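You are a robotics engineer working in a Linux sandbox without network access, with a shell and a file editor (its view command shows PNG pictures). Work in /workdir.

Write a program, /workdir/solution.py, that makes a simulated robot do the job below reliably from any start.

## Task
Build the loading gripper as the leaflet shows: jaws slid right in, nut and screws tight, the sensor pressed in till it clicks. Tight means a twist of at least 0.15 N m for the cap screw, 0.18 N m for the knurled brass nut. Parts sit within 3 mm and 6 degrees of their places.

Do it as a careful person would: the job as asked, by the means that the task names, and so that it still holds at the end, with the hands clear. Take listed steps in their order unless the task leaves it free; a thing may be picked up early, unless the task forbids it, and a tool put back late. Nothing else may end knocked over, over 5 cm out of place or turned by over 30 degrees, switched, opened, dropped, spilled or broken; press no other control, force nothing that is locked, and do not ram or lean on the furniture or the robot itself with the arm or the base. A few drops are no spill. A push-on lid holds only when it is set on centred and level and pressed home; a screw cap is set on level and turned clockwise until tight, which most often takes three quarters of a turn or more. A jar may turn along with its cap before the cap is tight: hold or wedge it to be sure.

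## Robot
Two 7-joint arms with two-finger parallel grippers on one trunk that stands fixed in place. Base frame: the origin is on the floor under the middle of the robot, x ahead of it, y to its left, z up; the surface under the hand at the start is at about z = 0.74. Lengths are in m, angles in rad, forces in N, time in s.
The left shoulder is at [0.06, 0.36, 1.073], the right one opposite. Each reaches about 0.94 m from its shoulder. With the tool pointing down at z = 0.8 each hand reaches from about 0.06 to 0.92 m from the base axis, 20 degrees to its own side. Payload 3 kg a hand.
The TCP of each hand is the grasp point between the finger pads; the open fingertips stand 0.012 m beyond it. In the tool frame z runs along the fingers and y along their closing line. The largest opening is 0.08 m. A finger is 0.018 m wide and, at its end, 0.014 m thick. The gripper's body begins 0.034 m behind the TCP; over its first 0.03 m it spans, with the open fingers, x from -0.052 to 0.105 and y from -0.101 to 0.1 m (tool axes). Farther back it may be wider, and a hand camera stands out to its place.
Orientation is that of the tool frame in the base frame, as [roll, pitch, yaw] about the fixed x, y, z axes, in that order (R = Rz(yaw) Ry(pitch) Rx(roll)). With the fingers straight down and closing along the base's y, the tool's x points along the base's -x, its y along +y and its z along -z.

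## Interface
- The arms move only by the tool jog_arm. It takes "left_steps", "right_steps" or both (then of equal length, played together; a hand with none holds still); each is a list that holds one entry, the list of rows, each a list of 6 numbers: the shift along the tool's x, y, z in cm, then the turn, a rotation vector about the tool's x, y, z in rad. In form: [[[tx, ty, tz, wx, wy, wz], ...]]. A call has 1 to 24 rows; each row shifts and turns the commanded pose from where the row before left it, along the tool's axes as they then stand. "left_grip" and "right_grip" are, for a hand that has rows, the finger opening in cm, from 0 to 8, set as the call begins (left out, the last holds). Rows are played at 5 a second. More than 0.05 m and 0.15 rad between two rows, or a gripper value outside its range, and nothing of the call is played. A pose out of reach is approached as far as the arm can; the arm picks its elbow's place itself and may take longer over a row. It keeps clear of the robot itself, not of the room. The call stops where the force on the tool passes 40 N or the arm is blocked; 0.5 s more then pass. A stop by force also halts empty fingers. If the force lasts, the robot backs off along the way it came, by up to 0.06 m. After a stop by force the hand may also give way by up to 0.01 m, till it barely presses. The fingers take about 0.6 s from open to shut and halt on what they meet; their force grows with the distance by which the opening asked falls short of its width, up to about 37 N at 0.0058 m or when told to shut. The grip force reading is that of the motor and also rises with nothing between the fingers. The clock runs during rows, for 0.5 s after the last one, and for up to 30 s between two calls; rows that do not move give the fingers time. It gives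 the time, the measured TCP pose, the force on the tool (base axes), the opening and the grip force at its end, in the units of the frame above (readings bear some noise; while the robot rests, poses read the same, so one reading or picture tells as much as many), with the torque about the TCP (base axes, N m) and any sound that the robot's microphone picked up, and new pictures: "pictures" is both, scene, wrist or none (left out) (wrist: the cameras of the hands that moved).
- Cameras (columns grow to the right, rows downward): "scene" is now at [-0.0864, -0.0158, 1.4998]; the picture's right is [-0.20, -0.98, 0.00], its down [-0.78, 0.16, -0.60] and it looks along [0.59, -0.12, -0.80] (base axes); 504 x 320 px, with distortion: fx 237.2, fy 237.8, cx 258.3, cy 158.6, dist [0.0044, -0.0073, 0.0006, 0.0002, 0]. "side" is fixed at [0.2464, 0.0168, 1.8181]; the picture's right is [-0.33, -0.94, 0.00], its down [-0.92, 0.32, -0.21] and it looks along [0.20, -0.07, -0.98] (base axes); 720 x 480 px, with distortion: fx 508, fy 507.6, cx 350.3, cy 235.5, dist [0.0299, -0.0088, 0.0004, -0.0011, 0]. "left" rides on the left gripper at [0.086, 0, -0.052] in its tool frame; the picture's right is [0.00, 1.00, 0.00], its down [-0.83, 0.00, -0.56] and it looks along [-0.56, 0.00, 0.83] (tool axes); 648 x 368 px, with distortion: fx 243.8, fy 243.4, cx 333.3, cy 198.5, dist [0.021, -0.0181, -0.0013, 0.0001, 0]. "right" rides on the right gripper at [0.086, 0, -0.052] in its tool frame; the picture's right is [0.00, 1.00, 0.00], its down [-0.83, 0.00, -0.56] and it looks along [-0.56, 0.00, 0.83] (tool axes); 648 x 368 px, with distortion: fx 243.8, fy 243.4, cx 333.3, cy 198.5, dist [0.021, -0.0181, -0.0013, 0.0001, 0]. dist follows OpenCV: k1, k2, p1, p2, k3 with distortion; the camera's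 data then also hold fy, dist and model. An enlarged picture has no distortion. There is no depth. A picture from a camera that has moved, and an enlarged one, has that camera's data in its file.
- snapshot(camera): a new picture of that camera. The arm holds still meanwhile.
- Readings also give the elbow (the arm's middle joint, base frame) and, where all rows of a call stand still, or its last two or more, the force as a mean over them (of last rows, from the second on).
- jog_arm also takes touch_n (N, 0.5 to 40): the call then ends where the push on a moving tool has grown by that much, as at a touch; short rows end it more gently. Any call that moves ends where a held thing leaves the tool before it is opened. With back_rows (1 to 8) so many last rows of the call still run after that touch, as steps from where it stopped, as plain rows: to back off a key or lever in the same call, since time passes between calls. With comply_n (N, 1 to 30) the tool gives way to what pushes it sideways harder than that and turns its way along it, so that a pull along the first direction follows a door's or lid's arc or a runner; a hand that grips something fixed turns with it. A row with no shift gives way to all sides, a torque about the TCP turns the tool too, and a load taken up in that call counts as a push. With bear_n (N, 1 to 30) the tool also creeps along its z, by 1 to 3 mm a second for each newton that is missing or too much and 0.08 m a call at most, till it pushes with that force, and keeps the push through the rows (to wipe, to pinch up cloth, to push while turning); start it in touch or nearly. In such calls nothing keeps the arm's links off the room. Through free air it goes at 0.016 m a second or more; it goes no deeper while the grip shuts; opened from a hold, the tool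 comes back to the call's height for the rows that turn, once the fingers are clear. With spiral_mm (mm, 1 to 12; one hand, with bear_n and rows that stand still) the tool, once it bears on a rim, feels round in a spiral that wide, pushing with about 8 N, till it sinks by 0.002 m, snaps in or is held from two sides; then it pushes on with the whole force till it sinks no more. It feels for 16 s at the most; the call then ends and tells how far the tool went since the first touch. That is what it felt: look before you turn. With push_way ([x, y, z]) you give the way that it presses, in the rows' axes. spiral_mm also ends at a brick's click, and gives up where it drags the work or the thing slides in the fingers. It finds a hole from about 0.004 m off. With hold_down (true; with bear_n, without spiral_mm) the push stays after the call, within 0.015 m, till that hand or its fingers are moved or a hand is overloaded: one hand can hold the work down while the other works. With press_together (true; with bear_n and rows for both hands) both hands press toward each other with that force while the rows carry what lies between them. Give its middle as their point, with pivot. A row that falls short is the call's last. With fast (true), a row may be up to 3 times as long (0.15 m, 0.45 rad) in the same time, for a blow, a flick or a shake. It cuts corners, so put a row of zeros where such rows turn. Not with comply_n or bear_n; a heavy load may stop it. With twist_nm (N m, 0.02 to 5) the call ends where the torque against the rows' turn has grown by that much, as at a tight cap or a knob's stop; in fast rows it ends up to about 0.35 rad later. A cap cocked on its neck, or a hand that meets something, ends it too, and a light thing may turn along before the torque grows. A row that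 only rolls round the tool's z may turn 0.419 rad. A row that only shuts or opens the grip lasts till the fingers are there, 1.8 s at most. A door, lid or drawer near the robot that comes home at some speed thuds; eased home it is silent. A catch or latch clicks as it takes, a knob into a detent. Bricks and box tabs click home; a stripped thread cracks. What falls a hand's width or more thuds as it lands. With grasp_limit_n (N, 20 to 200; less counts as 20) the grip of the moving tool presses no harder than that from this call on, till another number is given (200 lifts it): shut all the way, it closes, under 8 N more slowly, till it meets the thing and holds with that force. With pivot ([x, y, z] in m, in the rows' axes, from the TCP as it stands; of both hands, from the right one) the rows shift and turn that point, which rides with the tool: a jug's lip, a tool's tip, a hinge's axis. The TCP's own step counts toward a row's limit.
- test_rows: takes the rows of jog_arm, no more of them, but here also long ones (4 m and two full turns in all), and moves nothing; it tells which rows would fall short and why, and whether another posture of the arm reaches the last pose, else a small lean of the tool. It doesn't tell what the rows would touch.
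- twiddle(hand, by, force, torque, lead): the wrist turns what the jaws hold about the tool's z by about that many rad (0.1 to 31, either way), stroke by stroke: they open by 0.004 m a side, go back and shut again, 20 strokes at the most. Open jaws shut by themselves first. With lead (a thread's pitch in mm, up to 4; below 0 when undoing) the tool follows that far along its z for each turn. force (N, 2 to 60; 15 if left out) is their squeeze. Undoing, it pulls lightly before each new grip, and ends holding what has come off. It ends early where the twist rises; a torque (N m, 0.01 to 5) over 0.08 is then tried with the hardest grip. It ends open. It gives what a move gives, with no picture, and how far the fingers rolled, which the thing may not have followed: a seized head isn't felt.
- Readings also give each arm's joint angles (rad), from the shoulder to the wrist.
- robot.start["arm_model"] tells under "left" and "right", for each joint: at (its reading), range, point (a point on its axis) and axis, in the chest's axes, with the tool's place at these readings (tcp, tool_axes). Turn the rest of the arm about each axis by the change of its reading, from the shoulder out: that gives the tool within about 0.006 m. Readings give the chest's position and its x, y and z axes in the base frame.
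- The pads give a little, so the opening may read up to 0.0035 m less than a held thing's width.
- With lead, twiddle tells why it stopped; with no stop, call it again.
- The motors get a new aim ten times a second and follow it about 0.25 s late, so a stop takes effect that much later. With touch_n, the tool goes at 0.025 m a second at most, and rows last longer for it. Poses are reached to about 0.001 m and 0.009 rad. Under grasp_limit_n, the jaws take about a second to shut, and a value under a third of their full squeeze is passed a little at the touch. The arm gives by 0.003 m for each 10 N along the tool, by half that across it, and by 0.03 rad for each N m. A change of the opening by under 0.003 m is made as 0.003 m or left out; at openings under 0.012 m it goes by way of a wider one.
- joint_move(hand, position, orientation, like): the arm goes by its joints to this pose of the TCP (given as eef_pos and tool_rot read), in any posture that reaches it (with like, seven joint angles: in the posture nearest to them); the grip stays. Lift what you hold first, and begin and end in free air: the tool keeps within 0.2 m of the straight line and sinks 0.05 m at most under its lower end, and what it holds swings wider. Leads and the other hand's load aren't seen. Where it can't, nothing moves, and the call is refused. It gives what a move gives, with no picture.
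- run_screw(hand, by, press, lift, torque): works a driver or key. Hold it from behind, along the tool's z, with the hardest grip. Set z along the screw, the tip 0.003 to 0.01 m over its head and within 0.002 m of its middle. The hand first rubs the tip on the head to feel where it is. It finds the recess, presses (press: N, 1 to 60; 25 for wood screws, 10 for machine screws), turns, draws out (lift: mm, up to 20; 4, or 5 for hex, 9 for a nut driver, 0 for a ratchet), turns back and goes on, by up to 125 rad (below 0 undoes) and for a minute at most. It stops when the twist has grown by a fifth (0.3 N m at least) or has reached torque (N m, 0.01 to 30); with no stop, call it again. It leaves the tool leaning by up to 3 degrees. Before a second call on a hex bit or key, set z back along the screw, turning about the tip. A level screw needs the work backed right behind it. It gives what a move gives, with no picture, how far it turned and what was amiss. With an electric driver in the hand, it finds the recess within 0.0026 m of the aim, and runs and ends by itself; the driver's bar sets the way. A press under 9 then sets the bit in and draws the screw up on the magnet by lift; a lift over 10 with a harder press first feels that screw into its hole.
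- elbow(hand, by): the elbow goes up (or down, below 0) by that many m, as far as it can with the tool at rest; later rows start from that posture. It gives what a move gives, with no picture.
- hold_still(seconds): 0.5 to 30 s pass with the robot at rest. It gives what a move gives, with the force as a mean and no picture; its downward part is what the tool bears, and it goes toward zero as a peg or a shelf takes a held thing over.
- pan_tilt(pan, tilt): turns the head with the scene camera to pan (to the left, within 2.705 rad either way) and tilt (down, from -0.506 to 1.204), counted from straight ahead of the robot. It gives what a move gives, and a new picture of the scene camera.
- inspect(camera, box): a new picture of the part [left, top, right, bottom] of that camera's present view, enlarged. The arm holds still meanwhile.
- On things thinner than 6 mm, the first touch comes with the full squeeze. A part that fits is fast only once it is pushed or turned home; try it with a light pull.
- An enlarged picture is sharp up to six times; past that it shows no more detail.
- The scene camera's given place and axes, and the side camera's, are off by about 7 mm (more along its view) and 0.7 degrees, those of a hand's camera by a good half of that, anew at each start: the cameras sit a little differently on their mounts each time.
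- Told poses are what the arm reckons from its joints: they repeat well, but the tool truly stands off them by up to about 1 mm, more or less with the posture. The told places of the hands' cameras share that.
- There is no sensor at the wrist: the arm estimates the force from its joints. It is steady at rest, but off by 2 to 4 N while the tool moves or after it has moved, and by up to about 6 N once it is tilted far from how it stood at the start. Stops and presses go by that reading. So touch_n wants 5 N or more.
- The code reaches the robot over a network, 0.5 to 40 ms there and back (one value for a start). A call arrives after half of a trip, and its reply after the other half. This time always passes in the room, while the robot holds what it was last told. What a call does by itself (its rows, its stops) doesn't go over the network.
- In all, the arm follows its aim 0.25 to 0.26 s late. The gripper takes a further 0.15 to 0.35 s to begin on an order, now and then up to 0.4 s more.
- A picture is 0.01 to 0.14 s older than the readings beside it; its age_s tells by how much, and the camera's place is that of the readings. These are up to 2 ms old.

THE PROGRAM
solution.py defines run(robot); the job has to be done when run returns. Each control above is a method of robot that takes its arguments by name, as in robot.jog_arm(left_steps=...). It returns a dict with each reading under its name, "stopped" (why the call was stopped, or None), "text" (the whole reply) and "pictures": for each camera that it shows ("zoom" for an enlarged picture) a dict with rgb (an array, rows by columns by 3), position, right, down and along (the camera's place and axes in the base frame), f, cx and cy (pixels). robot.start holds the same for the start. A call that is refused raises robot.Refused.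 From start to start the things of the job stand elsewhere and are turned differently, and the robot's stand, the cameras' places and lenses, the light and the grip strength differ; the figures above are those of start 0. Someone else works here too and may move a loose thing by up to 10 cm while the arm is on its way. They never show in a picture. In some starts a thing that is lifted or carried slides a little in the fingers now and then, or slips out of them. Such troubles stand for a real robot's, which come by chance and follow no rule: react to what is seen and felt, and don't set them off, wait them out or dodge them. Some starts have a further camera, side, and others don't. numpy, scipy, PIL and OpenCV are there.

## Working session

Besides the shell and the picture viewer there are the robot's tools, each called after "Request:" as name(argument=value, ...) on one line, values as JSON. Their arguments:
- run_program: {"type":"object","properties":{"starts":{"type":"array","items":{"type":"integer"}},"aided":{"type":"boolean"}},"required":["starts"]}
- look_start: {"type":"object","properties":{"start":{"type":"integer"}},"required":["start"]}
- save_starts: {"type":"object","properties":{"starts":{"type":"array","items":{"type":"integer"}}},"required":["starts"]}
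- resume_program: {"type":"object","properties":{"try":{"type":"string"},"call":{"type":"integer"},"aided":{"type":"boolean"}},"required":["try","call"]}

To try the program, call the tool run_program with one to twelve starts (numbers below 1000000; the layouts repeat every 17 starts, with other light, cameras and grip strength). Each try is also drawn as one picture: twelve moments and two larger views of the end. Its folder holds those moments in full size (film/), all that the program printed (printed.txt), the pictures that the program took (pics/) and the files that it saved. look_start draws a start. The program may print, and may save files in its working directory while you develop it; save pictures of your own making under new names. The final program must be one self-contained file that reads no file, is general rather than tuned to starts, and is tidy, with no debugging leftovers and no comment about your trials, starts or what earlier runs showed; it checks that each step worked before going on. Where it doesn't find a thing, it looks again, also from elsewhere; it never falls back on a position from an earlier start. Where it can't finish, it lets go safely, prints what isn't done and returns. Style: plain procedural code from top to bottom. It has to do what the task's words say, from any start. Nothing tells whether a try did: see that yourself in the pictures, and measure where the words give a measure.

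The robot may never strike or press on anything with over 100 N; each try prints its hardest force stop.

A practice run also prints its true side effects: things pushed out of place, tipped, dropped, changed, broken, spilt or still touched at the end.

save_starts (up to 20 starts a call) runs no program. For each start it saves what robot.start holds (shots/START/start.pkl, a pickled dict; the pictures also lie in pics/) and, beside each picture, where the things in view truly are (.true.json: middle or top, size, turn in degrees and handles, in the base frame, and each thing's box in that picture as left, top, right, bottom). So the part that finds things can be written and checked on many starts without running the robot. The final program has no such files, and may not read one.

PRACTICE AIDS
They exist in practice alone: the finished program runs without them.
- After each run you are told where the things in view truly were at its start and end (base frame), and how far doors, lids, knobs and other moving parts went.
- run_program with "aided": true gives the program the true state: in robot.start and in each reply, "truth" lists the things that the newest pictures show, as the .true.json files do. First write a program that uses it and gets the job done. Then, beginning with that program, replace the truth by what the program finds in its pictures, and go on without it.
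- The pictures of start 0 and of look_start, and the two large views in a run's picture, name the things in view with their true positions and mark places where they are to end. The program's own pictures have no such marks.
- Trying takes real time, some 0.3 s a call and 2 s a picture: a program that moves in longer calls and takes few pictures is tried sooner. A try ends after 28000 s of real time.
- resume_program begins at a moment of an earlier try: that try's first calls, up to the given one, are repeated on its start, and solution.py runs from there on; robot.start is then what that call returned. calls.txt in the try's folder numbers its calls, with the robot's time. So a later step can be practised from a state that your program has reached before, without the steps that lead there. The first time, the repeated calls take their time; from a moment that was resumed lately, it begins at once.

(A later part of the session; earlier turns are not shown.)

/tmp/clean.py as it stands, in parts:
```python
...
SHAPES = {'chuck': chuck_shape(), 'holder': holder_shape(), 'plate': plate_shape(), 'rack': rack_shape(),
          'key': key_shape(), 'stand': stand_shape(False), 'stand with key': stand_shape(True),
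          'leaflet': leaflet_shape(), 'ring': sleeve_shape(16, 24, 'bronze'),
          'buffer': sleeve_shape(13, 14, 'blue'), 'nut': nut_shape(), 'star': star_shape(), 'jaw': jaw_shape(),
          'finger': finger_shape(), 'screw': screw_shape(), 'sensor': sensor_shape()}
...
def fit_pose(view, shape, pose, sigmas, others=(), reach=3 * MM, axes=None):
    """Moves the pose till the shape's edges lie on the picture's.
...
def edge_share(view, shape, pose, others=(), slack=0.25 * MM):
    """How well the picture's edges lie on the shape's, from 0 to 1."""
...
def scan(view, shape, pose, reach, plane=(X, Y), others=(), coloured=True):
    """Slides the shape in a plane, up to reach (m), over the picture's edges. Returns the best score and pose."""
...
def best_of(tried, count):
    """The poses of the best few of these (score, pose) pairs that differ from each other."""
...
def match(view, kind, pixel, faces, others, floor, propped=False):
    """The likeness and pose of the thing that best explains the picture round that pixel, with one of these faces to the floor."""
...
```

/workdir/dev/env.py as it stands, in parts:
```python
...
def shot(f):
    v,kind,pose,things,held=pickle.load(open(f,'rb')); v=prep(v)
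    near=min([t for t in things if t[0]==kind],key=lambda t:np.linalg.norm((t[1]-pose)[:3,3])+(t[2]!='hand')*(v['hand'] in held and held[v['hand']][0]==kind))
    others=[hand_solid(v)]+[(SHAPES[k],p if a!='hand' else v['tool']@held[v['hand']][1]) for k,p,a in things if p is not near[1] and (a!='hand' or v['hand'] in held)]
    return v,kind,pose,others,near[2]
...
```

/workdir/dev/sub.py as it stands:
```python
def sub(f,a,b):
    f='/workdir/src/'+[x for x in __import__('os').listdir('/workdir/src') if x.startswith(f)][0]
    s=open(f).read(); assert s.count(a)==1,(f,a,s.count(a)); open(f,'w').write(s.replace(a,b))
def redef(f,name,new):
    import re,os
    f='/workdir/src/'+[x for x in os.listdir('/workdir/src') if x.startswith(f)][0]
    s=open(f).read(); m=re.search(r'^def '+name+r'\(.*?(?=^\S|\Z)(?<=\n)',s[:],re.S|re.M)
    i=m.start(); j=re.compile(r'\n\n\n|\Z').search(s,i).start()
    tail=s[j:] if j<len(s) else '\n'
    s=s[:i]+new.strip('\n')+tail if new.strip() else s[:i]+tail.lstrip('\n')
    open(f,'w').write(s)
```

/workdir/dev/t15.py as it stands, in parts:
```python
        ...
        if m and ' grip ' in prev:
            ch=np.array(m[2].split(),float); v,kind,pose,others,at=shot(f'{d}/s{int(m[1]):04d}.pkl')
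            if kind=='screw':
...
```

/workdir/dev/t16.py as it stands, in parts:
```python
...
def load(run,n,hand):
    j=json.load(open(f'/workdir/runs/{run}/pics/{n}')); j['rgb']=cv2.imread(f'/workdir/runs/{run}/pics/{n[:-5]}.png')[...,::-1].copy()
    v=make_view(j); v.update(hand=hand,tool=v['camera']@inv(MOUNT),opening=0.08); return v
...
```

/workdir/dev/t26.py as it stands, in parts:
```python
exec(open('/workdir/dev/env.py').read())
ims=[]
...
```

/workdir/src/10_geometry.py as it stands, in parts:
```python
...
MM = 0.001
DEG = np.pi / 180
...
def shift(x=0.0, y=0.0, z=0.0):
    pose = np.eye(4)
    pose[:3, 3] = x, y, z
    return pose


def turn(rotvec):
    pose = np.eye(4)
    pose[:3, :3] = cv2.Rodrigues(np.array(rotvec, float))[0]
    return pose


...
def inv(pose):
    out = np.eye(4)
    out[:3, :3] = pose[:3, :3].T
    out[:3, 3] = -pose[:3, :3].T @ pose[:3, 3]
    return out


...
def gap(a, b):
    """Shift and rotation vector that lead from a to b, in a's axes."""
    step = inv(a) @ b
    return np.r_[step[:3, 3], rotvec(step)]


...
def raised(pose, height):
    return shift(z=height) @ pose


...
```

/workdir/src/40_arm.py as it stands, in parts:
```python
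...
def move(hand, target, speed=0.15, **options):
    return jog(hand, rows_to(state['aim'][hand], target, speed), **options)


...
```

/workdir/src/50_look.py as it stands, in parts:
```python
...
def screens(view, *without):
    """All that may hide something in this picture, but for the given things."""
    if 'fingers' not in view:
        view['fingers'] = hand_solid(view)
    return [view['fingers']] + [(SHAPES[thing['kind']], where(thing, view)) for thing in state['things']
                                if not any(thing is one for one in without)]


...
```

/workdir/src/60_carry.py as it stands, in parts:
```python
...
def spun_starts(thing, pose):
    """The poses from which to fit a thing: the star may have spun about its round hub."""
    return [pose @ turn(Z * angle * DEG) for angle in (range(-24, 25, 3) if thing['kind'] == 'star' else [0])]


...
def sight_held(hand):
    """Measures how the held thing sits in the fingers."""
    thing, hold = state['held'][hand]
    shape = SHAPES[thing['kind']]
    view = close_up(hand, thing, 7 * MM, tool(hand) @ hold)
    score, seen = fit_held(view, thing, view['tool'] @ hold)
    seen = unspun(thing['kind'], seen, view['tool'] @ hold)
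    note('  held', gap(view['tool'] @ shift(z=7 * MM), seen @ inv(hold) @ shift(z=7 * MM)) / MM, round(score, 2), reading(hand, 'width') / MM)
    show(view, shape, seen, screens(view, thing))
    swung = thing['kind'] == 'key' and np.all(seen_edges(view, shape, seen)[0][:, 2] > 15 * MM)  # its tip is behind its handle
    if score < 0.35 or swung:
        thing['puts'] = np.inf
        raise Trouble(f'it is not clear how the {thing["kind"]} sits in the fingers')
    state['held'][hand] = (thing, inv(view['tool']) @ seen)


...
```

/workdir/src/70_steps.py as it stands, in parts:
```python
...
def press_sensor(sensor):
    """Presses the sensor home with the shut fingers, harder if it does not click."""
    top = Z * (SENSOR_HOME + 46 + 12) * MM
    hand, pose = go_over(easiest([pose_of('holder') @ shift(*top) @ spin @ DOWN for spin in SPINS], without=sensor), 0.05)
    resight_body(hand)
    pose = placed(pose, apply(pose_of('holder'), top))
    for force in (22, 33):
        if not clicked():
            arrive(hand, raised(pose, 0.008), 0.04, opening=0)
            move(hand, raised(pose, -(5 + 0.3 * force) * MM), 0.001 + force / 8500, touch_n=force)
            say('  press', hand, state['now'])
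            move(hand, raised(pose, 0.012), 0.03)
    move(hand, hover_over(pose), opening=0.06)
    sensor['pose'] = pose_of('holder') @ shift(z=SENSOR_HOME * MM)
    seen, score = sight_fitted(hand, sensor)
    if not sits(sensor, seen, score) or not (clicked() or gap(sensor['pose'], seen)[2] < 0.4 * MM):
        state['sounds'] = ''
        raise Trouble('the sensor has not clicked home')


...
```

```bash
cd /workdir; cat src/30_fit.py; grep -n "key" src/25_parts.py src/55_plan.py
```

```text
# ---------------------------------------------------------------- fitting a shape to a picture

def project(view, points):
    local = apply(inv(view['camera']), points)
    return local[..., :2] / np.maximum(local[..., 2:], 1e-3) * view['f'] + view['centre']


def sight(view, pixels, height):
    """Where the rays through these pixels meet the level plane at this height."""
    pixels = np.asarray(pixels, float)
    rays = np.concatenate([(pixels - view['centre']) / view['f'], np.ones(pixels.shape[:-1] + (1,))], -1)
    rays = rays @ view['camera'][:3, :3].T
    eye = view['camera'][:3, 3]
    return eye + rays * (height - eye[2]) / np.minimum(rays[..., 2:], -1e-3)


def hidden(points, eye, shape, grow):
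    """Which points the shape, grown by that much, hides from the eye (all in the shape's axes)."""
    out = np.zeros(len(points), bool)
    rays = eye - points
    aside = np.linalg.norm(np.cross(shape['middle'] - points, unit(rays)), axis=1)
    near = np.flatnonzero(aside < shape['radius'] + abs(grow))
    for solid in shape['solids'] if len(near) else ():
        normals, offsets = solid['planes'][:, :3], solid['planes'][:, 3] - grow
        outside = points[near] @ normals.T + offsets
        slope = rays[near] @ normals.T
        cross = -outside / np.where(np.abs(slope) < 1e-12, 1e-12, slope)
        enter = np.where(slope < 0, cross, 0).max(1)
        leave = np.where(slope >= 0, cross, 1).min(1)
        out[near[np.maximum(enter, 0) < np.minimum(leave, 1)]] = True
    return out


def seen_edges(view, shape, pose, others=(), thin=None):
    """Points and tangents, in the shape's axes, of the edges and outlines that this view shows."""
    eye = apply(inv(pose), view['camera'][:3, 3])
    edges = [shape['edges']]
    centre, axis, radius, taper = np.split(shape['rounds'], [3, 6, 7], axis=1)
    height = np.sum((eye - centre) * axis, axis=1, keepdims=True)
    facing = eye - centre - height * axis
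    cosine = (radius - taper * height) / (np.linalg.norm(facing, axis=1, keepdims=True) + 1e-9)
    for side in (-1, 1):
        out = cosine * unit(facing) + side * np.sqrt(np.maximum(1 - cosine ** 2, 0)) * np.cross(axis, unit(facing))
        edges.append(np.c_[centre + radius * out, unit(axis - taper * out)][np.abs(cosine[:, 0]) < 0.97])
    edges = np.vstack(edges)
    edges = edges[::max(1, len(edges) // (2 * thin))] if thin else edges
    world = apply(pose, edges[:, :3])
    pixels = project(view, world)
    keep = (pixels > 4).all(1) & (pixels < np.array(view['rgb'].shape[1::-1]) - 5).all(1)
    keep &= np.abs(np.sum(unit(eye - edges[:, :3]) * edges[:, 3:], axis=1)) < 0.97
    keep[keep] = ~hidden(edges[keep, :3], eye, shape, -0.12 * MM)
    for other, at in others:
        back = inv(at)
        keep[keep] = ~hidden(apply(back, world[keep]), apply(back, view['camera'][:3, 3]), other, 0.4 * MM)
    return edges[keep, :3], edges[keep, 3:]


def find_edges(view, pose, points, tangents, reach):
    """For each edge point its pixel, its normal, and the offsets and strengths of the picture's edges near it."""
    pixels = project(view, apply(pose, points))
    along = unit(project(view, apply(pose, points + 1e-4 * tangents)) - pixels)
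    normals = along[:, ::-1] * [1, -1]
    steps = np.arange(-int(reach) - 2, int(reach) + 3)
    profile = 0
    for side in (-1.5, 0, 1.5):
        at = ((pixels + side * along)[:, None] + steps[:, None] * normals[:, None]).astype(np.float32)
        profile = profile + cv2.remap(view['smooth'], at, None, cv2.INTER_LINEAR, borderMode=cv2.BORDER_REPLICATE) / 3
    slope = np.linalg.norm(profile[:, 2:] - profile[:, :-2], axis=2) / 2
    left, middle, right = slope[:, :-2], slope[:, 1:-1], slope[:, 2:]
    peaks = np.where((middle > left) & (middle >= right) & (middle > view['noise']), middle, 0)
    offsets = steps[2:-2] + 0.5 * (left - right) / np.minimum(left - 2 * middle + right, -1e-6)
    best = np.argsort(-peaks, axis=1)[:, :4]
    return pixels, normals, np.take_along_axis(offsets, best, 1), np.take_along_axis(peaks, best, 1) / view['noise']


def choose_edges(misses, strengths, spread):
    """Picks a picture edge for each point: its miss in pixels and a weight."""
    weights = np.minimum(strengths / 4, 1) * (1 + 0.15 * np.log(np.maximum(strengths, 1)))
    weights = weights * np.exp(-0.5 * np.minimum((misses / spread) ** 2, 60))
    pick = weights.argmax(1)[:, None]
    return np.take_along_axis(misses, pick, 1)[:, 0], np.take_along_axis(weights, pick, 1)[:, 0]


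def fit_pose(view, shape, pose, sigmas, others=(), reach=3 * MM, axes=None):
    """Moves the pose till the shape's edges lie on the picture's.

    sigmas say how far it may shift and turn along the given axes (its own if left out).
    Returns the pose and the share of the shape's edges that were found."""
    axes = squared(pose if axes is None else axes)
    held, change, sigmas = squared(inv(axes) @ pose), np.zeros(6), np.array(sigmas, float)
    scale = view['f'] / np.linalg.norm(view['camera'][:3, 3] - apply(pose, shape['middle']))
    width, share = max(reach * scale, 3.0), 0.0
    while True:
        points, tangents = seen_edges(view, shape, pose, others)
        if len(points) < 12:
            return pose, 0.0
        pixels, normals, offsets, strengths = find_edges(view, pose, points, tangents, width)
        last = width <= 3.0
        for spread in (1.3, 1.0, 1.0) if last else np.geomspace(width / 1.5, max(width / 4, 1.3), 4):
            now = np.sum((project(view, apply(pose, points)) - pixels) * normals, axis=1)
            misses, weights = choose_edges(offsets - now[:, None], strengths, spread)
            slopes = np.array([np.sum((project(view, apply(axes @ nudge(change + d) @ held, points)) - pixels) * normals,
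                                      axis=1) - now for d in np.eye(6) * 1e-5]).T / 1e-5 * sigmas
            trust = weights / (4 * spread ** 2)
            change += sigmas * np.linalg.solve(slopes.T @ (slopes * trust[:, None]) + np.eye(6),
                                               slopes.T @ (misses * trust) - change / sigmas)
            pose = axes @ nudge(change) @ held
            share = np.mean((np.abs(misses) < 1.5) & (weights > 0.1))
        if last:
            return pose, share
        width = max(width / 2.2, 3.0)


def make_view(picture):
    camera = np.eye(4)
    camera[:3] = np.c_[picture['right'], picture['down'], picture['along'], picture['position']]
    smooth = cv2.GaussianBlur(np.float32(255 * (picture['rgb'] / 255) ** 0.8), (0, 0), 0.8)
    grain = np.median(np.linalg.norm(smooth[:, 2:] - smooth[:, :-2], axis=2)) / 2
    return {'rgb': picture['rgb'], 'smooth': smooth, 'noise': max(1.0, 1.6 * grain),
            'camera': squared(camera), 'f': picture['f'], 'centre': np.array([picture['cx'], picture['cy']])}
src/25_parts.py:143:def add_key(shape, tip):
src/25_parts.py:155:def key_shape():
src/25_parts.py:156:    """The hex key; the origin is its tip, x runs along its handle."""
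src/25_parts.py:158:    add_key(shape, 0)
src/25_parts.py:162:def stand_shape(with_key):
src/25_parts.py:167:    if with_key:
src/25_parts.py:168:        add_key(shape, KEY_SEAT)
src/25_parts.py:181:          'key': key_shape(), 'stand': stand_shape(False), 'stand with key': stand_shape(True),
src/55_plan.py:22:         'key': [((0, 0, 95.4), Y, 17.8, (0, -12, -24), [(0, 3)], 0), ((0, 0, 95.4), X, 71.6, (0, 15, 30, 75), [(0, 5.5), (0, 8)], 3)]}
src/55_plan.py:169:        raise Trouble('the key\'s stand is nowhere to be seen')
src/55_plan.py:170:    pose = placed(state['key at first'], apply(pose_of('stand'), Z * KEY_SEAT * MM))
src/55_plan.py:176:    if thing['kind'] == 'key':
src/55_plan.py:245:        leg = min(filter(None, legs), key=lambda leg: leg['cost'], default=None)
src/55_plan.py:256:    for apart, thing in sorted(parts, key=lambda pair: pair[0]):
src/55_plan.py:274:        best = min((rate(grips, place, reliefs, [hand]) for place in places), key=lambda rating: rating['cost'].min(), default=None)
```

```bash
cd /workdir; cat > dev/t27.py <<'EOF'
exec(open('/workdir/dev/env.py').read())
import re
old_fit=fit_held
def new_fit(view, thing, pose):
    shape, others, pads = SHAPES[thing['kind']], screens(view, thing), view['tool'] @ shift(z=7 * MM)
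    def rated(start):
        seen = fit_pose(view, shape, start, [2 * MM, 0.3 * MM, 2 * MM, 0.01, 0.06, 0.01], others, 1 * MM, pads)[0]
        slide = gap(pads, seen @ inv(pose) @ pads)
        return edge_share(view, shape, seen, others) - 8 * np.linalg.norm(slide[:3]) - 0.3 * np.linalg.norm(slide[3:]), seen
    best = max(map(rated, spun_starts(thing, pose)), key=lambda pair: pair[0])
    if best[0] < 0.8:
        best = max([best] + [rated(pads @ turn(X * angle) @ inv(pads) @ pose) for angle in (-0.02, -0.01, 0.01, 0.02)], key=lambda pair: pair[0])
    for angles, reach in (([0], 4 * MM), (range(-30, 31, 3), 9 * MM)):
        if best[0] < 0.8 or len(angles) == 1:
            tried = [scan(view, shape, pads @ turn(Y * angle * DEG) @ inv(pads) @ pose, reach, pads[:3, [0, 2]].T, others, False) for angle in angles]
            best = max([best] + [rated(start) for start in best_of(tried, 4)], key=lambda pair: pair[0])
    return best
ims=[]
for f in sorted(glob.glob('/workdir/runs/04[5-9]_start*/log.txt')):
    for l in open(f):
        m=re.match(r'\[\d+ c(\d+)\]   held .*\] ([\d.]+) ',l)
        if m and float(m[2])<0.8:
            p=f.replace('log.txt',f's{int(m[1]):04d}.pkl')
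            v,kind,pose,others,at=shot(p); held=pickle.load(open(p,'rb'))[4]
            prior=v['tool']@held[v['hand']][1]; screens=lambda *a:others
            s0,p0=old_fit(v,{'kind':kind},prior); s1,p1=new_fit(v,{'kind':kind},prior)
            if s1>s0+0.02 or s0<0.65: print(p[14:],kind,m[2],round(s0,2),round(s1,2),gap(prior,p0)/MM,gap(prior,p1)/MM)
EOF
python3 dev/t27.py
```

```text
045_start32/s0120.pkl jaw 0.48 0.48 0.48 [-0.289  0.109 -0.017  0.62   6.673 -0.142] [-0.289  0.109 -0.017  0.62   6.673 -0.142]
045_start32/s0124.pkl jaw 0.49 0.49 0.49 [0.303 0.075 0.297 3.874 0.991 2.017] [0.303 0.075 0.297 3.874 0.991 2.017]
045_start32/s0135.pkl jaw 0.26 0.26 0.28 [-1.501  0.058 -0.98  -0.56  14.224 -3.384] [-1.696  0.299 -1.373 15.049  9.595 -6.887]
049_start34/s0846.pkl key 0.49 0.49 0.92 [-2.287 -0.608  0.641 -5.298 18.459 -2.04 ] [-1.988  1.507  0.61  15.777 16.195 -1.02 ]
049_start34/s0850.pkl key 0.6 0.6 0.94 [-7.706  1.578 -1.57  15.693 79.175  0.083] [ 0.362  1.834  0.057 18.266 -3.166  0.952]
049_start41/s0911.pkl sensor 0.49 0.49 0.49 [-0.183  0.317 -0.971  2.976  2.937 -0.031] [-0.183  0.317 -0.971  2.976  2.937 -0.031]
049_start41/s0916.pkl sensor 0.39 0.39 0.4 [-0.266  0.041 -0.199  0.3    3.749 -0.017] [-0.239 -0.02  -0.087 -1.312  4.377  9.638]
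049_start41/s0923.pkl sensor 0.35 0.35 0.35 [  14.189   -0.017    1.833    4.845 -306.769    1.182] [  14.189   -0.017    1.833    4.845 -306.769    1.182]
049_start43/s0885.pkl key 0.49 0.49 0.92 [-1.557 -0.471  0.789 -5.706 12.167  3.346] [-1.566  1.582  0.884 14.816 11.875  4.351]
049_start43/s0889.pkl key 0.53 0.53 0.91 [  12.922    0.896    4.342   13.871 -139.062  -12.61 ] [ 0.018  1.791  0.169 18.442 -1.443 -0.049]
```

```bash
cd /workdir; cat > /tmp/e.py <<'EOF'
exec(open('dev/sub.py').read())
sub('60',"""    best = max(map(rated, spun_starts(thing, pose)), key=lambda pair: pair[0])
""","""    rolled = [pads @ turn(X * angle) @ inv(pads) @ pose for angle in (-0.02, -0.01, 0.01, 0.02) if thing['kind'] == 'key']
    best = max(map(rated, spun_starts(thing, pose) + rolled), key=lambda pair: pair[0])
""")
sub('70',"""            move(hand, raised(pose, -(5 + 0.3 * force) * MM), 0.001 + force / 8500, touch_n=force)
""","""            move(hand, raised(pose, -(5 + 0.3 * force) * MM), 0.0048, touch_n=force)
""")
EOF
python3 /tmp/e.py; grep -h "  held" runs/04[0-9]_start*/log.txt runs/03[5-9]_start*/log.txt | wc -l;  grep "  held" runs/04[0-9]_start*/log.txt runs/03[5-9]_start*/log.txt | awk '$(NF-1)<0.68' | cut -c1-200; python3 -c "
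for f in (22,33): print((8+5+0.3*f)/(0.0048*200))"
```

```text
2548
runs/040_start12/log.txt:[550 c301]   held [ 0.29  -0.122 -0.559 -0.022  2.538  0.231] 0.67 21.6
runs/041_start19/log.txt:[408 c275]   held [-0.257  0.152  0.49   0.949 -5.414 -4.207] 0.46 23.0
runs/041_start19/log.txt:[412 c279]   held [-0.005 -0.008 -0.046  4.887 -1.153 -3.24 ] 0.48 23.0
runs/042_start11/log.txt:[366 c228]   held [  0.257  -0.09   -0.598   3.46  -11.377   6.949] 0.62 5.199999999999999
runs/042_start14/log.txt:[303 c155]   held [ -3.604  -0.19    3.59  -15.178 -57.707  14.609] 0.35 5.4
runs/042_start14/log.txt:[342 c179]   held [ -0.4     0.073   0.254   2.033 -23.492  -0.533] 0.65 71.49999999999999
runs/042_start14/log.txt:[518 c291]   held [ 5.158  0.141 -4.25   4.574 -8.34   0.966] 0.67 5.4
runs/042_start14/log.txt:[720 c408]   held [ -2.395  -0.088   0.896   0.43   -6.457 -11.667] 0.39 12.200000000000001
runs/045_start24/log.txt:[612 c325]   held [  0.383  -0.042  -0.899  -1.57  -17.982   6.819] 0.66 21.6
runs/045_start32/log.txt:[179 c120]   held [-0.149 -0.096  0.016  0.62  -6.673  0.142] 0.48 17.7
runs/045_start32/log.txt:[182 c124]   held [ 0.326  0.007 -0.294  3.887 -0.99  -1.991] 0.49 17.7
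runs/045_start32/log.txt:[198 c135]   held [ -1.216  -0.073   0.966  -0.612 -14.238   3.315] 0.26 18.0
runs/049_start34/log.txt:[1306 c846]   held [ 0.594 -0.125 -0.619  5.298 18.459  2.04 ] 0.49 17.7
runs/049_start34/log.txt:[1310 c850]   held [  0.541   0.142   1.926 -15.849  79.142   0.628] 0.6 17.7
runs/049_start41/log.txt:[1374 c911]   held [-0.92   0.205  0.321 -0.77   2.936 -2.875] 0.49 14.399999999999999
runs/049_start41/log.txt:[1382 c916]   held [-0.161  0.03   0.169 -0.068  3.749 -0.292] 0.39 14.399999999999999
runs/049_start41/log.txt:[1392 c923]   held [  -0.547   -0.209   -2.427   -2.304 -306.764   -4.585] 0.35 14.399999999999999
runs/049_start43/log.txt:[1392 c885]   held [ 0.45   0.049 -0.785  5.706 12.167 -3.346] 0.49 17.5
runs/049_start43/log.txt:[1395 c889]   held [  -0.44    -0.254   -3.48   -14.186 -139.085   11.987] 0.53 17.5
runs/037_start6/log.txt:[346 c254]   held [-0.624 -0.001  0.992 -1.073 -7.271  5.881] 0.47 0.47 22.9
20.416666666666668
23.854166666666664
```

```bash
cd /workdir; cat > /tmp/e.py <<'EOF'
exec(open('dev/sub.py').read())
sub('60',"    if score < 0.35 or swung:","    if score < 0.55 or swung:")
EOF
python3 /tmp/e.py; cat src/10_geometry.py src/45_room.py src/55_plan.py
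```

```text
import cv2
import numpy as np
from scipy.optimize import least_squares
from scipy.spatial import ConvexHull, cKDTree
from scipy.spatial.transform import Rotation

MM = 0.001
DEG = np.pi / 180
X, Y, Z = np.eye(3)


# ---------------------------------------------------------------- poses (4 x 4 matrices)

def shift(x=0.0, y=0.0, z=0.0):
    pose = np.eye(4)
    pose[:3, 3] = x, y, z
    return pose


def turn(rotvec):
    pose = np.eye(4)
    pose[:3, :3] = cv2.Rodrigues(np.array(rotvec, float))[0]
    return pose


def nudge(six):
    """Pose made of a shift and a rotation vector."""
    return shift(*six[:3]) @ turn(six[3:])


def inv(pose):
    out = np.eye(4)
    out[:3, :3] = pose[:3, :3].T
    out[:3, 3] = -pose[:3, :3].T @ pose[:3, 3]
    return out


def rotvec(pose):
    return Rotation.from_matrix(pose[:3, :3]).as_rotvec()


def squared(pose):
    """The pose without the rounding errors in its axes."""
    return nudge(np.r_[pose[:3, 3], rotvec(pose)])


def gap(a, b):
    """Shift and rotation vector that lead from a to b, in a's axes."""
    step = inv(a) @ b
    return np.r_[step[:3, 3], rotvec(step)]


def apply(pose, points):
    return np.asarray(points) @ pose[:3, :3].T + pose[:3, 3]


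def unit(v):
    return v / (np.linalg.norm(v, axis=-1, keepdims=True) + 1e-12)


def heading(pose):
    return np.arctan2(pose[1, 0], pose[0, 0])


def wrap(angle, period=2 * np.pi):
    return (angle + period / 2) % period - period / 2


def placed(pose, point):
    """The same orientation at another place."""
    out = pose.copy()
    out[:3, 3] = point
    return out


def raised(pose, height):
    return shift(z=height) @ pose


def levelled(pose, like):
    """The pose at the height and with the lean of the other."""
    return squared(placed(turn(Z * heading(pose @ inv(like))) @ like, [*pose[:2, 3], like[2, 3]]))


# ---------------------------------------------------------------- keeping clear of things
# The room is a relief in cells of 1 mm, widened by each of the margins; the hand is a cloud of points.

MARGINS = (1, 3, 6, 14)
RELIEF_CORNER, RELIEF_SIZE = np.array([0.0, -0.9]), (1400, 1800)
HAND_BOXES = [((-22, 22), (-104, 104), (-66, -32)), ((-30, 30), (-104, 104), (-102, -66)), ((-55, -28), (-18, 18), (-84, -44)),
              ((68, 109), (-17, 17), (-84, -46)), ((30, 80), (-17, 17), (-96, -66)), ((-44, 44), (-44, 44), (-200, -102)),
              ((-25, 25), (44, 92), (-152, -108))]


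def finger_boxes(inner, outer):
    """The space that the fingers take between two openings (m), in mm."""
    near, far = inner / 2 / MM, outer / 2 / MM
    return [box for side in (-1, 1) for box in (((-9, 9), sorted((side * near, side * (far + 14.5))), (-6, 12)),
                                                ((-11, 11), sorted((side * (near + 6), side * (far + 27))), (-34, -6)))]


def box_points(boxes, step):
    clouds = []
    for box in boxes:
        grid = np.stack(np.meshgrid(*(np.linspace(a, b, int((b - a) / step) + 2) for a, b in box)), -1).reshape(-1, 3)
        clouds.append(grid[(np.isclose(grid, np.min(box, 1)) | np.isclose(grid, np.max(box, 1))).any(1)] * MM)
    return np.vstack(clouds)


PALM_POINTS = np.vstack([box_points(HAND_BOXES[:5], 10), box_points(HAND_BOXES[5:], 22)])


def hand_solid(view):
    """The hand as a thing that hides others in its own camera's picture."""
    shape = new_shape()
    for box in finger_boxes(view['opening'], view['opening'] + 2 * MM) + HAND_BOXES[:1]:
        add_box(shape, *box, 'black')
    return finish(shape), view['tool']


def relief_patch(thing):
    """The thing's corner cell and its heights over the table in tenths of a mm."""
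    if thing.get('patch', (None,))[0] is not thing['pose']:
        shape, pose = SHAPES[thing['kind']], thing['pose']
        spread = (apply(pose, shape['corners'])[:, :2] - RELIEF_CORNER) / MM
        low, high = np.maximum(spread.min(0).astype(int), 0), np.minimum(spread.max(0).astype(int) + 2, RELIEF_SIZE)
        cells = np.stack(np.meshgrid(*map(np.arange, low, high), indexing='ij'), -1) * MM + RELIEF_CORNER - pose[:2, 3]
        heights = np.zeros(cells.shape[:2])
        for solid in shape['solids']:
            normals = solid['planes'][:, :3] @ pose[:3, :3].T
            rise = np.where(np.abs(normals[:, 2]) < 1e-6, 1e-6, normals[:, 2])
            levels = -(cells @ normals[:, :2].T + solid['planes'][:, 3]) / rise
            top, bottom = levels[..., rise > 0].min(-1), levels[..., rise < 0].max(-1)
            heights = np.maximum(heights, np.where(top >= bottom, top + pose[2, 3] - state['table'], 0))
        thing['patch'] = (pose, low, np.uint16(heights / MM * 10))
    return thing['patch'][1:]


def relief(without=None):
    heights = np.zeros(RELIEF_SIZE, np.uint16)
    for thing in state['things']:
        if thing is not without and thing['at'] != 'hand':
            (i, j), patch = relief_patch(thing)
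            window = heights[i:i + patch.shape[0], j:j + patch.shape[1]]
            np.maximum(window, patch, out=window)
    return [cv2.dilate(heights, cv2.getStructuringElement(cv2.MORPH_ELLIPSE, (2 * m + 1, 2 * m + 1))) for m in MARGINS]


def headroom(reliefs, points):
    """How far the lowest of each row of points stays over each of the reliefs."""
    i, j = np.moveaxis(np.clip(np.rint((points[..., :2] - RELIEF_CORNER) / MM).astype(int), 0, np.array(RELIEF_SIZE) - 1), -1, 0)
    return np.stack([(points[..., 2] - state['table'] - heights[i, j] * (MM / 10)).min(-1) for heights in reliefs], -1)


def carried(poses, points):
    return points @ poses[:, :3, :3].transpose(0, 2, 1) + poses[:, None, :3, 3]


def arm_points(hand, joints):
    """Points round the wrist and under the forearm."""
    places = chain(hand, joints)[2]
    balls = np.stack([places[:, 6], places[:, 5], (2 * places[:, 5] + places[:, 3]) / 3], 1)
    around = 0.07 * unit(np.array([(x, y, z) for x in (-1, 0, 1) for y in (-1, 0, 1) for z in (-1, 0)], float))
    return (balls[:, :, None] + around).reshape(len(joints), -1, 3)


def clear_between(hand, start, end, reliefs):
    """Whether hand, arm and load keep well clear on the way from one posture to another."""
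    joints = np.linspace(start, end, 3 + int(np.abs(end - start).max() / 0.04))
    cloud = [PALM_POINTS, box_points(finger_boxes(0, 0.08), 10)]
    if hand in state['held']:
        thing, hold = state['held'][hand]
        cloud.append(apply(hold, SHAPES[thing['kind']]['corners']))
    points = np.concatenate([carried(chain(hand, joints)[0], np.vstack(cloud)), arm_points(hand, joints)], 1)
    room = headroom(reliefs[-1:], points)[:, 0]
    return room.min() >= min(20 * MM, room[0] - 2 * MM, room[-1] - 2 * MM) and room[len(room) // 2] > 8 * MM


def parking(hand):
    return shift(0.36, 0.47 * SIDE[hand], state['table'] + 0.34) @ DOWN


def is_parked(hand):
    return np.linalg.norm(gap(tool(hand), parking(hand))[:3]) < 0.05


def travel(hand, pose, joints=None):
    """Takes the hand to a pose in free air, over whatever is in the way. The other hand makes room."""
    other = HANDS[hand == 'left']
    if not np.allclose(pose, parking(hand)) and not is_parked(other):
        travel(other, parking(other))
    joints, margin = postures(hand, pose[None], None if joints is None else joints[None])
    if margin[0] < 0:
        raise Trouble(f'the {hand} hand cannot reach there')
    reliefs, here, now = relief(), tool(hand), reading(hand, 'joint angles')
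    routes = [[]]
    for height, back in ((0.21, 0), (0.28, 0), (0.35, 0), (0.35, 0.12)):
        first, last = (shift(-back, 0, max(0, state['table'] + height - end[2, 3])) @ end for end in (here, pose))
        routes += [[(first, now)], [(last, joints[0])], [(first, now), (last, joints[0])]]
    for route in sorted(routes, key=len):
        stops = [(stop, *postures(hand, stop[None], seed[None])) for stop, seed in route] + [(pose, joints, margin)]
        path = [now] + [angles[0] for _, angles, _ in stops]
        if all(m[0] >= 0 for _, _, m in stops) and all(clear_between(hand, a, b, reliefs) for a, b in zip(path, path[1:])):
            for stop, angles, _ in stops:
                joint_move(hand, stop, angles[0])
            return
    raise Trouble(f'the {hand} hand has no clear way there')


# ---------------------------------------------------------------- choosing hand and grip

# Ways to hold each kind: a point on it (mm), the closing line, the width there (mm), the angles (degrees) about that line
# at which the hand may come (above 0: camera uppermost), the places on the pads (x, z in mm) for that point, and a cost.
LEANS, ALL_ROUND = (0, -15, 15, -30, 30, -45, 45), range(-180, 180, 15)
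DEEP, TIP = [(0, 4), (0, 7)], [(0, 7), (-4.5, 7.5), (4.5, 7.5)]
HOLDS = {'ring': [((0, 0, 17), Y, 32, LEANS, DEEP, 0), ((0, 0, 12), Y, 32, range(-60, 61, 15), DEEP, 0.5)],
         'buffer': [((0, 0, 7.5), Y, 26, range(-60, 61, 15), [(0, 5.5)] + TIP, 0)],
         'nut': [((0, 0, 6.5), Y, 26.6, range(-60, 61, 15), TIP, 0)],
         'star': [((0, 0, 9.5), Y, 24, (0,), [(0, 8)], 0), ((0, 0, 10), Y, 24, LEANS[1:5], [(-4, 9), (4, 9)], 1.5),
                  ((30, 0, 2.5), Y, 9.6, ALL_ROUND, [(0, 10), (-7, 10), (7, 10)], 2)],
         'jaw': [((0, 0, 22), Y, 18.1, LEANS, [(0, 6)] + TIP[1:], 0), ((12, 0, 22), Y, 18.1, LEANS, [(0, 6)] + TIP[1:], 0.4),
                 ((-12, 0, 22), Y, 18.1, LEANS[:1], [(0, 6)], 0.8), ((0, 0, 15), X, 52, ALL_ROUND, TIP, 1)],
         'finger': [((-21.5, 0, 36), Y, 22, range(-75, 76, 15), DEEP[:1], 0), ((4, 0, 5.5), Y, 22, LEANS, TIP, 0.5),
                    ((-21.5, 0, 18), Y, 22, ALL_ROUND, TIP, 1), ((-3, 0, 5), X, 46, ALL_ROUND, TIP, 1)],
         'screw': [((0, 0, 21), Y, 13, np.arange(-180, 180, 7.5), [(0, 9), (-3, 9), (3, 9), (-5, 9), (5, 9)], 0),
                   ((0, 0, 12.8), (-0.164, 0, 0.986), 26.2, LEANS[:5], [(0, 8.7), (-5, 9.5), (5, 9.5)], 1)],
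         'sensor': [((0, 0, 37), Y, 16, np.arange(-112.5, 113, 7.5), [(0, 3)] + TIP, 0),
                    ((0, 0, 23), Z, 46, LEANS[:5], [(0, 7), (-5, 8), (5, 8)], 1.5)],
         'key': [((0, 0, 95.4), Y, 17.8, (0, -12, -24), [(0, 3)], 0), ((0, 0, 95.4), X, 71.6, (0, 15, 30, 75), [(0, 5.5), (0, 8)], 3)]}
PLAY = 5 * MM  # between each open finger and the thing
SPINS = [turn(Z * angle * DEG) for angle in range(0, 360, 15)]


def grip_table(grips):
    return dict(zip(('pose', 'width', 'cost'), map(np.array, zip(*grips))))


def make_grips(kind):
    """Tool poses in the thing's axes that leave the thing itself clear of the hand."""
    grips, shape = [], SHAPES[kind]
    cloud = np.vstack([shape['edges'][:, :3], shape['corners']])
    for point, line, width, angles, spots, cost in HOLDS[kind]:
        line = unit(np.array(line, float))
        square = -Z if abs(line[2]) < 0.5 else np.cross(line, Y)
        boxes = np.array(finger_boxes((width + 0.7) * MM, width * MM + 2 * PLAY) + HAND_BOXES) * MM
        for angle in angles:
            for closing in (line, -line):
                axes, coming = shift(*np.array(point) * MM), apply(turn(closing * angle * DEG), square)
                axes[:3, :3] = np.c_[np.cross(closing, coming), closing, coming]
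                for x, z in spots:
                    pose = axes @ shift(-x * MM, 0, -z * MM)
                    local = apply(inv(pose), cloud)[:, None]
                    if not ((local > boxes[..., 0]) & (local < boxes[..., 1])).all(2).any():
                        grips.append((pose, width * MM, cost + 0.05 * abs(x) + 0.03 * z))
    return grip_table(grips)


GRIPS = {kind: make_grips(kind) for kind in HOLDS}


def rough_grip(pose, cloud):
    """Centres the fingers on the points of a thing between them. Returns the tool pose, the width and a cost, or None."""
    x, y, z = apply(inv(pose), cloud).T
    share = np.mean((np.abs(x) < 8 * MM) & (z > -6 * MM) & (z < 11 * MM))
    if share < 0.035:
        return None
    between = (np.abs(x) < 11 * MM) & (z < 14 * MM)
    low, high = y[between].min(), y[between].max()
    behind, palm = np.c_[x, y - (low + high) / 2, z][z < -29 * MM, None], np.array(HAND_BOXES) * MM
    if high - low > 0.066 or ((behind > palm[..., 0] - 3 * MM) & (behind < palm[..., 1] + 3 * MM)).all(2).any():
        return None
    touched = between & (y < low + 1 * MM), between & (y > high - 1 * MM)
    wedge = abs(sum(x[side].mean() for side in touched))  # it would be squeezed out
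    shallow = max(z[side].min() for side in touched)  # a finger would ride over it
    askew = high - low - np.ptp(y[between][np.argsort(np.abs(x[between] - x[between].mean()))[:between.sum() // 3]])  # it would spin
    cost = 0.5 / share ** 0.5 + 60 * abs(x.mean()) + 40 * (high - low) + 150 * askew + 500 * (max(0, wedge - 8 * MM) + max(0, shallow - 6 * MM))
    return pose @ shift(y=(low + high) / 2), np.ceil((high - low) / (2 * MM)) * 2 * MM, cost


def rough_grips(thing):
    """Ways to pinch whatever part of a thing is at hand: good enough to take it out of a tight place."""
    shape, grips = SHAPES[thing['kind']], []
    cloud = apply(thing['pose'], np.vstack([shape['cloud'], shape['edges'][::4, :3]]))
    for tilt in np.arange(-30, 61, 10) * DEG:
        lowest = state['table'] + 12 * MM * np.cos(tilt) + 9 * MM * abs(np.sin(tilt))
        for height in np.arange(lowest + 1.5 * MM, cloud[:, 2].max() + 9 * MM, 4 * MM):
            for yaw in np.arange(0, 360, 10) * DEG:
                axes, leaning = shift(*cloud.mean(0)[:2], height) @ turn(Z * yaw), turn(Y * tilt) @ DOWN
                grips += [rough_grip(axes @ shift(along * MM) @ leaning, cloud) for along in range(-20, 21, 5)]
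    return grip_table([(inv(thing['pose']) @ pose, width, cost) for pose, width, cost in filter(None, grips)])


def alike(kind, pose):
    """All the poses in which the thing looks and works the same."""
    period = KINDS[kind][2]
    if period:
        return [pose @ turn(Z * angle * DEG) for angle in range(0, 360, period)]
    if abs(pose[2, 2]) < 0.9:
        pose = pose @ turn(Z * np.arctan2(pose[2, 1], pose[2, 0]))
    flipped = [pose @ shift(z=2 * SHAPES[kind]['middle'][2]) @ turn(X * np.pi)] if kind in ('ring', 'buffer', 'nut') else []
    return [one @ spin for one in [pose] + flipped for spin in SPINS]


def site(poses, lifts=(0,), **more):
    """A place where a thing is taken or left.

    lifts: heights over it (mm) at which the thing may be let go; sweep: other poses, relative to the thing's, that the hand
    passes there; tilt: how far the hand may lean; centred: whether the thing's axis has to be the tool's; on: the thing that takes it;
    entry: how far it goes into or over that; above: from how much higher the two are measured; at: what it then counts as;
    cost: how much other places are preferred."""
    return {'poses': np.array(poses), 'lifts': lifts, 'sweep': [np.eye(4)], 'tilt': 77 * DEG, 'centred': False, 'above': 0.045, 'cost': 0, **more}


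def crowding(poses, widths, reliefs):
    """A cost for how near the hand comes to other things in each pose; endless where it would touch."""
    if len(poses) > 300:  # in portions, to spare memory
        return np.concatenate([crowding(poses[i:i + 300], widths[i:i + 300], reliefs) for i in range(0, len(poses), 300)])
    costs = np.zeros(len(poses))
    for width in set(widths):
        rows = np.flatnonzero(widths == width)
        fingers = headroom(reliefs, carried(poses[rows], box_points(finger_boxes(width, width + 2 * PLAY), 3))) > 0.45 * MM
        costs[rows] = np.array([np.inf, 2, 0.8, 0.25, 0])[fingers.sum(1)]
    rows = np.flatnonzero(np.isfinite(costs))
    palm = headroom(reliefs[1:], carried(poses[rows], PALM_POINTS))
    costs[rows] += np.where(palm[:, 0] < 0.5 * MM, np.inf, np.clip(1 - palm[:, 1] / (8 * MM), 0, 2) + 0.4 * (palm[:, 2] < 8 * MM))
    return costs


def hover_over(pose):
    return raised(pose, max(0.06, state['table'] + 0.19 - pose[2, 3]))


def rate(grips, place, reliefs, hands=HANDS):
    """For each hand and grip: the cost of holding the thing at that place, the thing's pose then, and the joint angles."""
    count, tools = len(grips['pose']), place['poses'][:, None] @ grips['pose']
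    fit = (tools[..., 2, 2] < -np.cos(place['tilt'])) & (np.abs(tools[..., 2, 1]) < 0.2)
    if 'entry' in place:  # the camera has to see where the thing is to go
        under = -Z * (place['entry'] + place['above']) - grips['pose'][:, :3, 3]
        fit &= np.sum(under * grips['pose'][:, :3, 0], axis=1) < state['mount']['left'][0, 3]
    if place['centred']:
        aside = np.linalg.norm(np.cross(grips['pose'][:, :3, 3], grips['pose'][:, :3, 2]), axis=1)
        fit &= (grips['pose'][:, 2, 2] < -np.cos(3 * DEG)) & (aside < 2.5 * MM)
    ways, rows = np.nonzero(fit)
    poses, costs = place['poses'][ways], np.full(len(rows), np.inf)
    for lift in place['lifts']:
        todo = np.flatnonzero(~np.isfinite(costs))
        poses[todo] = raised(place['poses'][ways[todo]], lift * MM)
        costs[todo] = 0.08 * lift + np.max([crowding(poses[todo] @ step @ grips['pose'][rows[todo]], grips['width'][rows[todo]],
                                                     reliefs) for step in place['sweep']], axis=0)
    tilts = np.arccos(np.clip(-tools[ways, rows, 2, 2], -1, 1))
    costs += place['cost'] + grips['cost'][rows] / 2 + 0.5 * tilts + 1.1 * tilts ** 2
    best = {'cost': np.full((2, count), np.inf), 'pose': np.zeros((2, count, 4, 4)), 'joints': np.zeros((2, count, 7)), 'site': place}
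    for h, hand in enumerate(HANDS):
        free = np.flatnonzero(np.isfinite(costs))
        if hand not in hands or not len(free):
            continue
        held = grips['pose'][rows[free]]
        joints, margin = postures(hand, poses[free] @ held)
        margin = np.minimum(margin, postures(hand, np.array([*map(hover_over, poses[free] @ held)]), joints, 14)[1])
        swept = joints
        for step in place['sweep'][1:]:
            swept, left = postures(hand, poses[free] @ step @ held, swept, 16)
            margin = np.minimum(margin, left)
        margin[headroom(reliefs[-1:], arm_points(hand, joints))[:, 0] < 0] = -1
        margin[np.linalg.norm((poses[free] - parking(HANDS[1 - h]))[:, :2, 3], axis=1) < 0.26] = -1
        total = np.where(margin < 0.06, np.inf, costs[free] + 3 * np.maximum(0.45 - margin, 0) + 0.08 * np.abs(joints[:, 6] + 0.8))
        for i in np.argsort(-total):
            best['cost'][h, rows[free[i]]], best['pose'][h, rows[free[i]]] = total[i], poses[free[i]]
            best['joints'][h, rows[free[i]]] = joints[i]
    return best


def stand_sites(spins=SPINS[:1]):
    look_again(needed='stand')
    if not things_of('stand'):
        raise Trouble('the key\'s stand is nowhere to be seen')
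    pose = placed(state['key at first'], apply(pose_of('stand'), Z * KEY_SEAT * MM))
    return [site([pose @ spin for spin in spins], (0.5,), on=things_of('stand')[0], at='stand', entry=(40 - KEY_SEAT) * MM)]


def upright_sites(thing):
    """The free holes in which the thing can be stood up, to be taken anew."""
    if thing['kind'] == 'key':
        return stand_sites(SPINS) if things_of('stand') and thing['at'] != 'stand' else []
    if thing['kind'] not in ('screw', 'sensor') or thing['at'] == 'rack':
        return []
    return [site(alike(thing['kind'], seat), (0.5, 4, 7, 9, 11), on=rack, at='rack', entry=(RACK_TOP * MM + state['table'] - seat[2, 3]))
            for rack in things_of('rack') for seat in rack_seats(thing['kind'], rack['pose'])
            if all(np.linalg.norm((other['pose'] - seat)[:2, 3]) > 10 * MM for other in things_of('screw', 'sensor', at='rack'))]


def open_spot(hand, aim, radius):
    """A place on the table before the body, near the aim, with room for a thing of that radius and for a hand round it."""
    heights = relief()[0] * MM / 10
    low, tall = (cv2.distanceTransform(np.uint8(heights <= height), cv2.DIST_L2, 3) * MM for height in (0, 35 * MM))
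    grid = np.stack(np.meshgrid(np.arange(-0.19, 0.03, 0.01), np.arange(-0.32, 0.33, 0.01)), -1).reshape(-1, 2) + pose_of('chuck')[:2, 3]
    grid = grid[grid[:, 1] * SIDE[hand] > -0.15]
    cells = tuple(np.int32((grid - RELIEF_CORNER) / MM).T)
    low, tall = low[cells] - radius, tall[cells] - radius
    room = 5 * np.minimum(low, 0.015) + np.minimum(low, 0.05) + 0.5 * np.minimum(tall, 0.11)
    return grid[np.argmax(room - 0.15 * np.linalg.norm(grid - aim, axis=1))]


def laying_down(kind, grips):
    """For each grip the best of the leaning hands for laying the thing on its usual face: a cost, the lean, the tool's height."""
    leans = np.array([turn(Y * tilt * DEG) @ DOWN for tilt in range(-45, 76, 5)])
    downs = -leans[:, 2, :3] @ grips[:, :3, :3].transpose(0, 2, 1)
    faces = [apply(turn(rotvec(pose)), unit(np.array(FACES[kind][0], float))) for pose in alike(kind, np.eye(4))]
    amiss = np.arccos(np.clip([(down @ np.transpose(faces)).max(1) for down in downs], -1, 1))
    thing = np.array([(down @ SHAPES[kind]['corners'].T).max(1) for down in downs]) - np.sum(downs * grips[:, None, :3, 3], axis=2)
    hand = (-leans[:, 2, :3] @ np.vstack([PALM_POINTS + (0, 0, 4 * MM), box_points(finger_boxes(0, 0), 99)]).T).max(1) + 1 * MM
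    costs = 5 * amiss + 60 * np.maximum(hand - thing, 0)
    return costs.min(1), leans[costs.argmin(1)], hand[costs.argmin(1)]


def leg_to(rating, grips, h, g):
    return {'hand': HANDS[h], 'grip': grips['pose'][g], 'width': grips['width'][g], 'site': rating['site'],
            'to': rating['pose'][h, g], 'to joints': rating['joints'][h, g]}


def leg_from(rating, thing, h, g):
    return {'thing': thing, 'from': rating['pose'][h, g], 'from joints': rating['joints'][h, g]}


def first_cost(thing, grips, reliefs):
    """The rating of the grips where the thing lies; a hand at rest and a grip that has been tried cost more."""
    start = rate(grips, site(alike(thing['kind'], thing['pose']) if grips is GRIPS[thing['kind']] else [thing['pose']]), reliefs)
    start['cost'] += [[0.3 * is_parked(hand)] for hand in HANDS]
    for hand, tried in thing.get('tried', []):
        start['cost'][HANDS.index(hand)] += 1.5 * (np.linalg.norm((grips['pose'] - tried)[:, :3, :3], axis=(1, 2)) < 0.5)
    return start


def plan(thing, goals, holes):
    """The first leg of the cheapest way to a goal, directly or by way of one of these holes; or None."""
    grips, reliefs = GRIPS[thing['kind']], relief(thing)
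    start = first_cost(thing, grips, reliefs)
    if not np.isfinite(start['cost'].min()) or len(thing.get('tried', [])) > 3:
        return None
    ends = [rate(grips, place, reliefs) for place in goals + holes]
    togo = [0.0] * len(goals) + [3 + min(np.min(hole['cost'] + end['cost']) for end in ends[:len(goals)]) for hole in ends[len(goals):]]
    totals = np.array([start['cost'] + end['cost'] + rest for end, rest in zip(ends, togo)])
    i, h, g = np.unravel_index(totals.argmin(), totals.shape)
    if np.isfinite(totals.min()):
        return {**leg_to(ends[i], grips, h, g), **leg_from(start, thing, h, g), 'cost': totals.min()}


def choose_leg(kind, goals):
    """The first leg for whichever loose thing of this kind is the easiest to bring to a goal, or None."""
    for enough in (6, np.inf):
        legs = [plan(thing, goals, upright_sites(thing) if enough > 6 else []) for thing in unfitted(kind)]
        leg = min(filter(None, legs), key=lambda leg: leg['cost'], default=None)
        if leg and leg['cost'] < enough:
            note('plan', kind, leg['hand'], 'to', leg['site']['at'], round(leg['cost'], 2), middle_of(leg['thing']),
                 'tilts', [round(np.arccos(min(1, -(leg[e] @ leg['grip'])[2, 2])) / DEG) for e in ('from', 'to')], 'grip', leg['grip'][:3, 3] / MM)
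            return leg


def clearing_leg(kind):
    """How to pinch a thing of this kind that lies too badly for a proper grip, or else a part that is in its way."""
    wanted = [middle_of(thing) for thing in things_of(kind) if thing['at'] in ('table', 'rack')]
    parts = [(np.linalg.norm(middle_of(thing) - point), thing) for thing in things_of(*GRIPS, at='table') + things_of(kind, at='rack') for point in wanted]
    for apart, thing in sorted(parts, key=lambda pair: pair[0]):
        if apart < 0.12:
            grips = rough_grips(thing)
            start = first_cost(thing, grips, relief(thing))
            costs = start['cost'] + laying_down(thing['kind'], grips['pose'])[0]
            h, g = np.unravel_index(costs.argmin(), costs.shape)
            if np.isfinite(costs.min()):
                note('clearing', thing['kind'], HANDS[h], round(start['cost'][h, g], 2), round(costs.min(), 2), middle_of(thing), grips['width'][g],
                     round(np.arccos(min(1, -(thing['pose'] @ grips['pose'][g])[2, 2])) / DEG), np.isfinite(start['cost']).sum())
                return {**leg_to(start, grips, h, g), **leg_from(start, thing, h, g), 'rough': True}
    raise Trouble(f'no hand can take a {kind} to its place')


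def onward_leg(hand, goals):
    """The leg for a thing as it sits in the hand: to a goal, else to a hole from which it can be taken anew; or None."""
    thing, hold = state['held'][hand]
    grips, reliefs = grip_table([(inv(hold), reading(hand, 'width') + 0.5 * MM, 0)]), relief()
    for places in (goals, upright_sites(thing)):
        best = min((rate(grips, place, reliefs, [hand]) for place in places), key=lambda rating: rating['cost'].min(), default=None)
        if best and np.isfinite(best['cost'].min()):
            note('onward', thing['kind'], hand, 'to', best['site']['at'], round(best['cost'].min(), 2))
            return leg_to(best, grips, HANDS.index(hand), 0)


def easiest(poses, width=0.0, without=None, hands=HANDS, **more):
    """The hand, tool pose and joint angles with which one of these poses is reached most easily; or None."""
    rating = rate(grip_table([(np.eye(4), width, 0)]), site(poses, **more), relief(without), hands)
    costs = rating['cost'][:, 0] + [0.5 * is_parked(hand) for hand in HANDS]
    h = costs.argmin()
    return (HANDS[h], rating['pose'][h, 0], rating['joints'][h, 0]) if np.isfinite(costs[h]) else None


def go_over(way, height):
    """Takes the hand to that height over the pose of this way. Returns the hand and the pose."""
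    if not way:
        raise Trouble('no hand can get there')
    hand, pose, joints = way
    travel(hand, raised(pose, height), joints)
    return hand, pose
```

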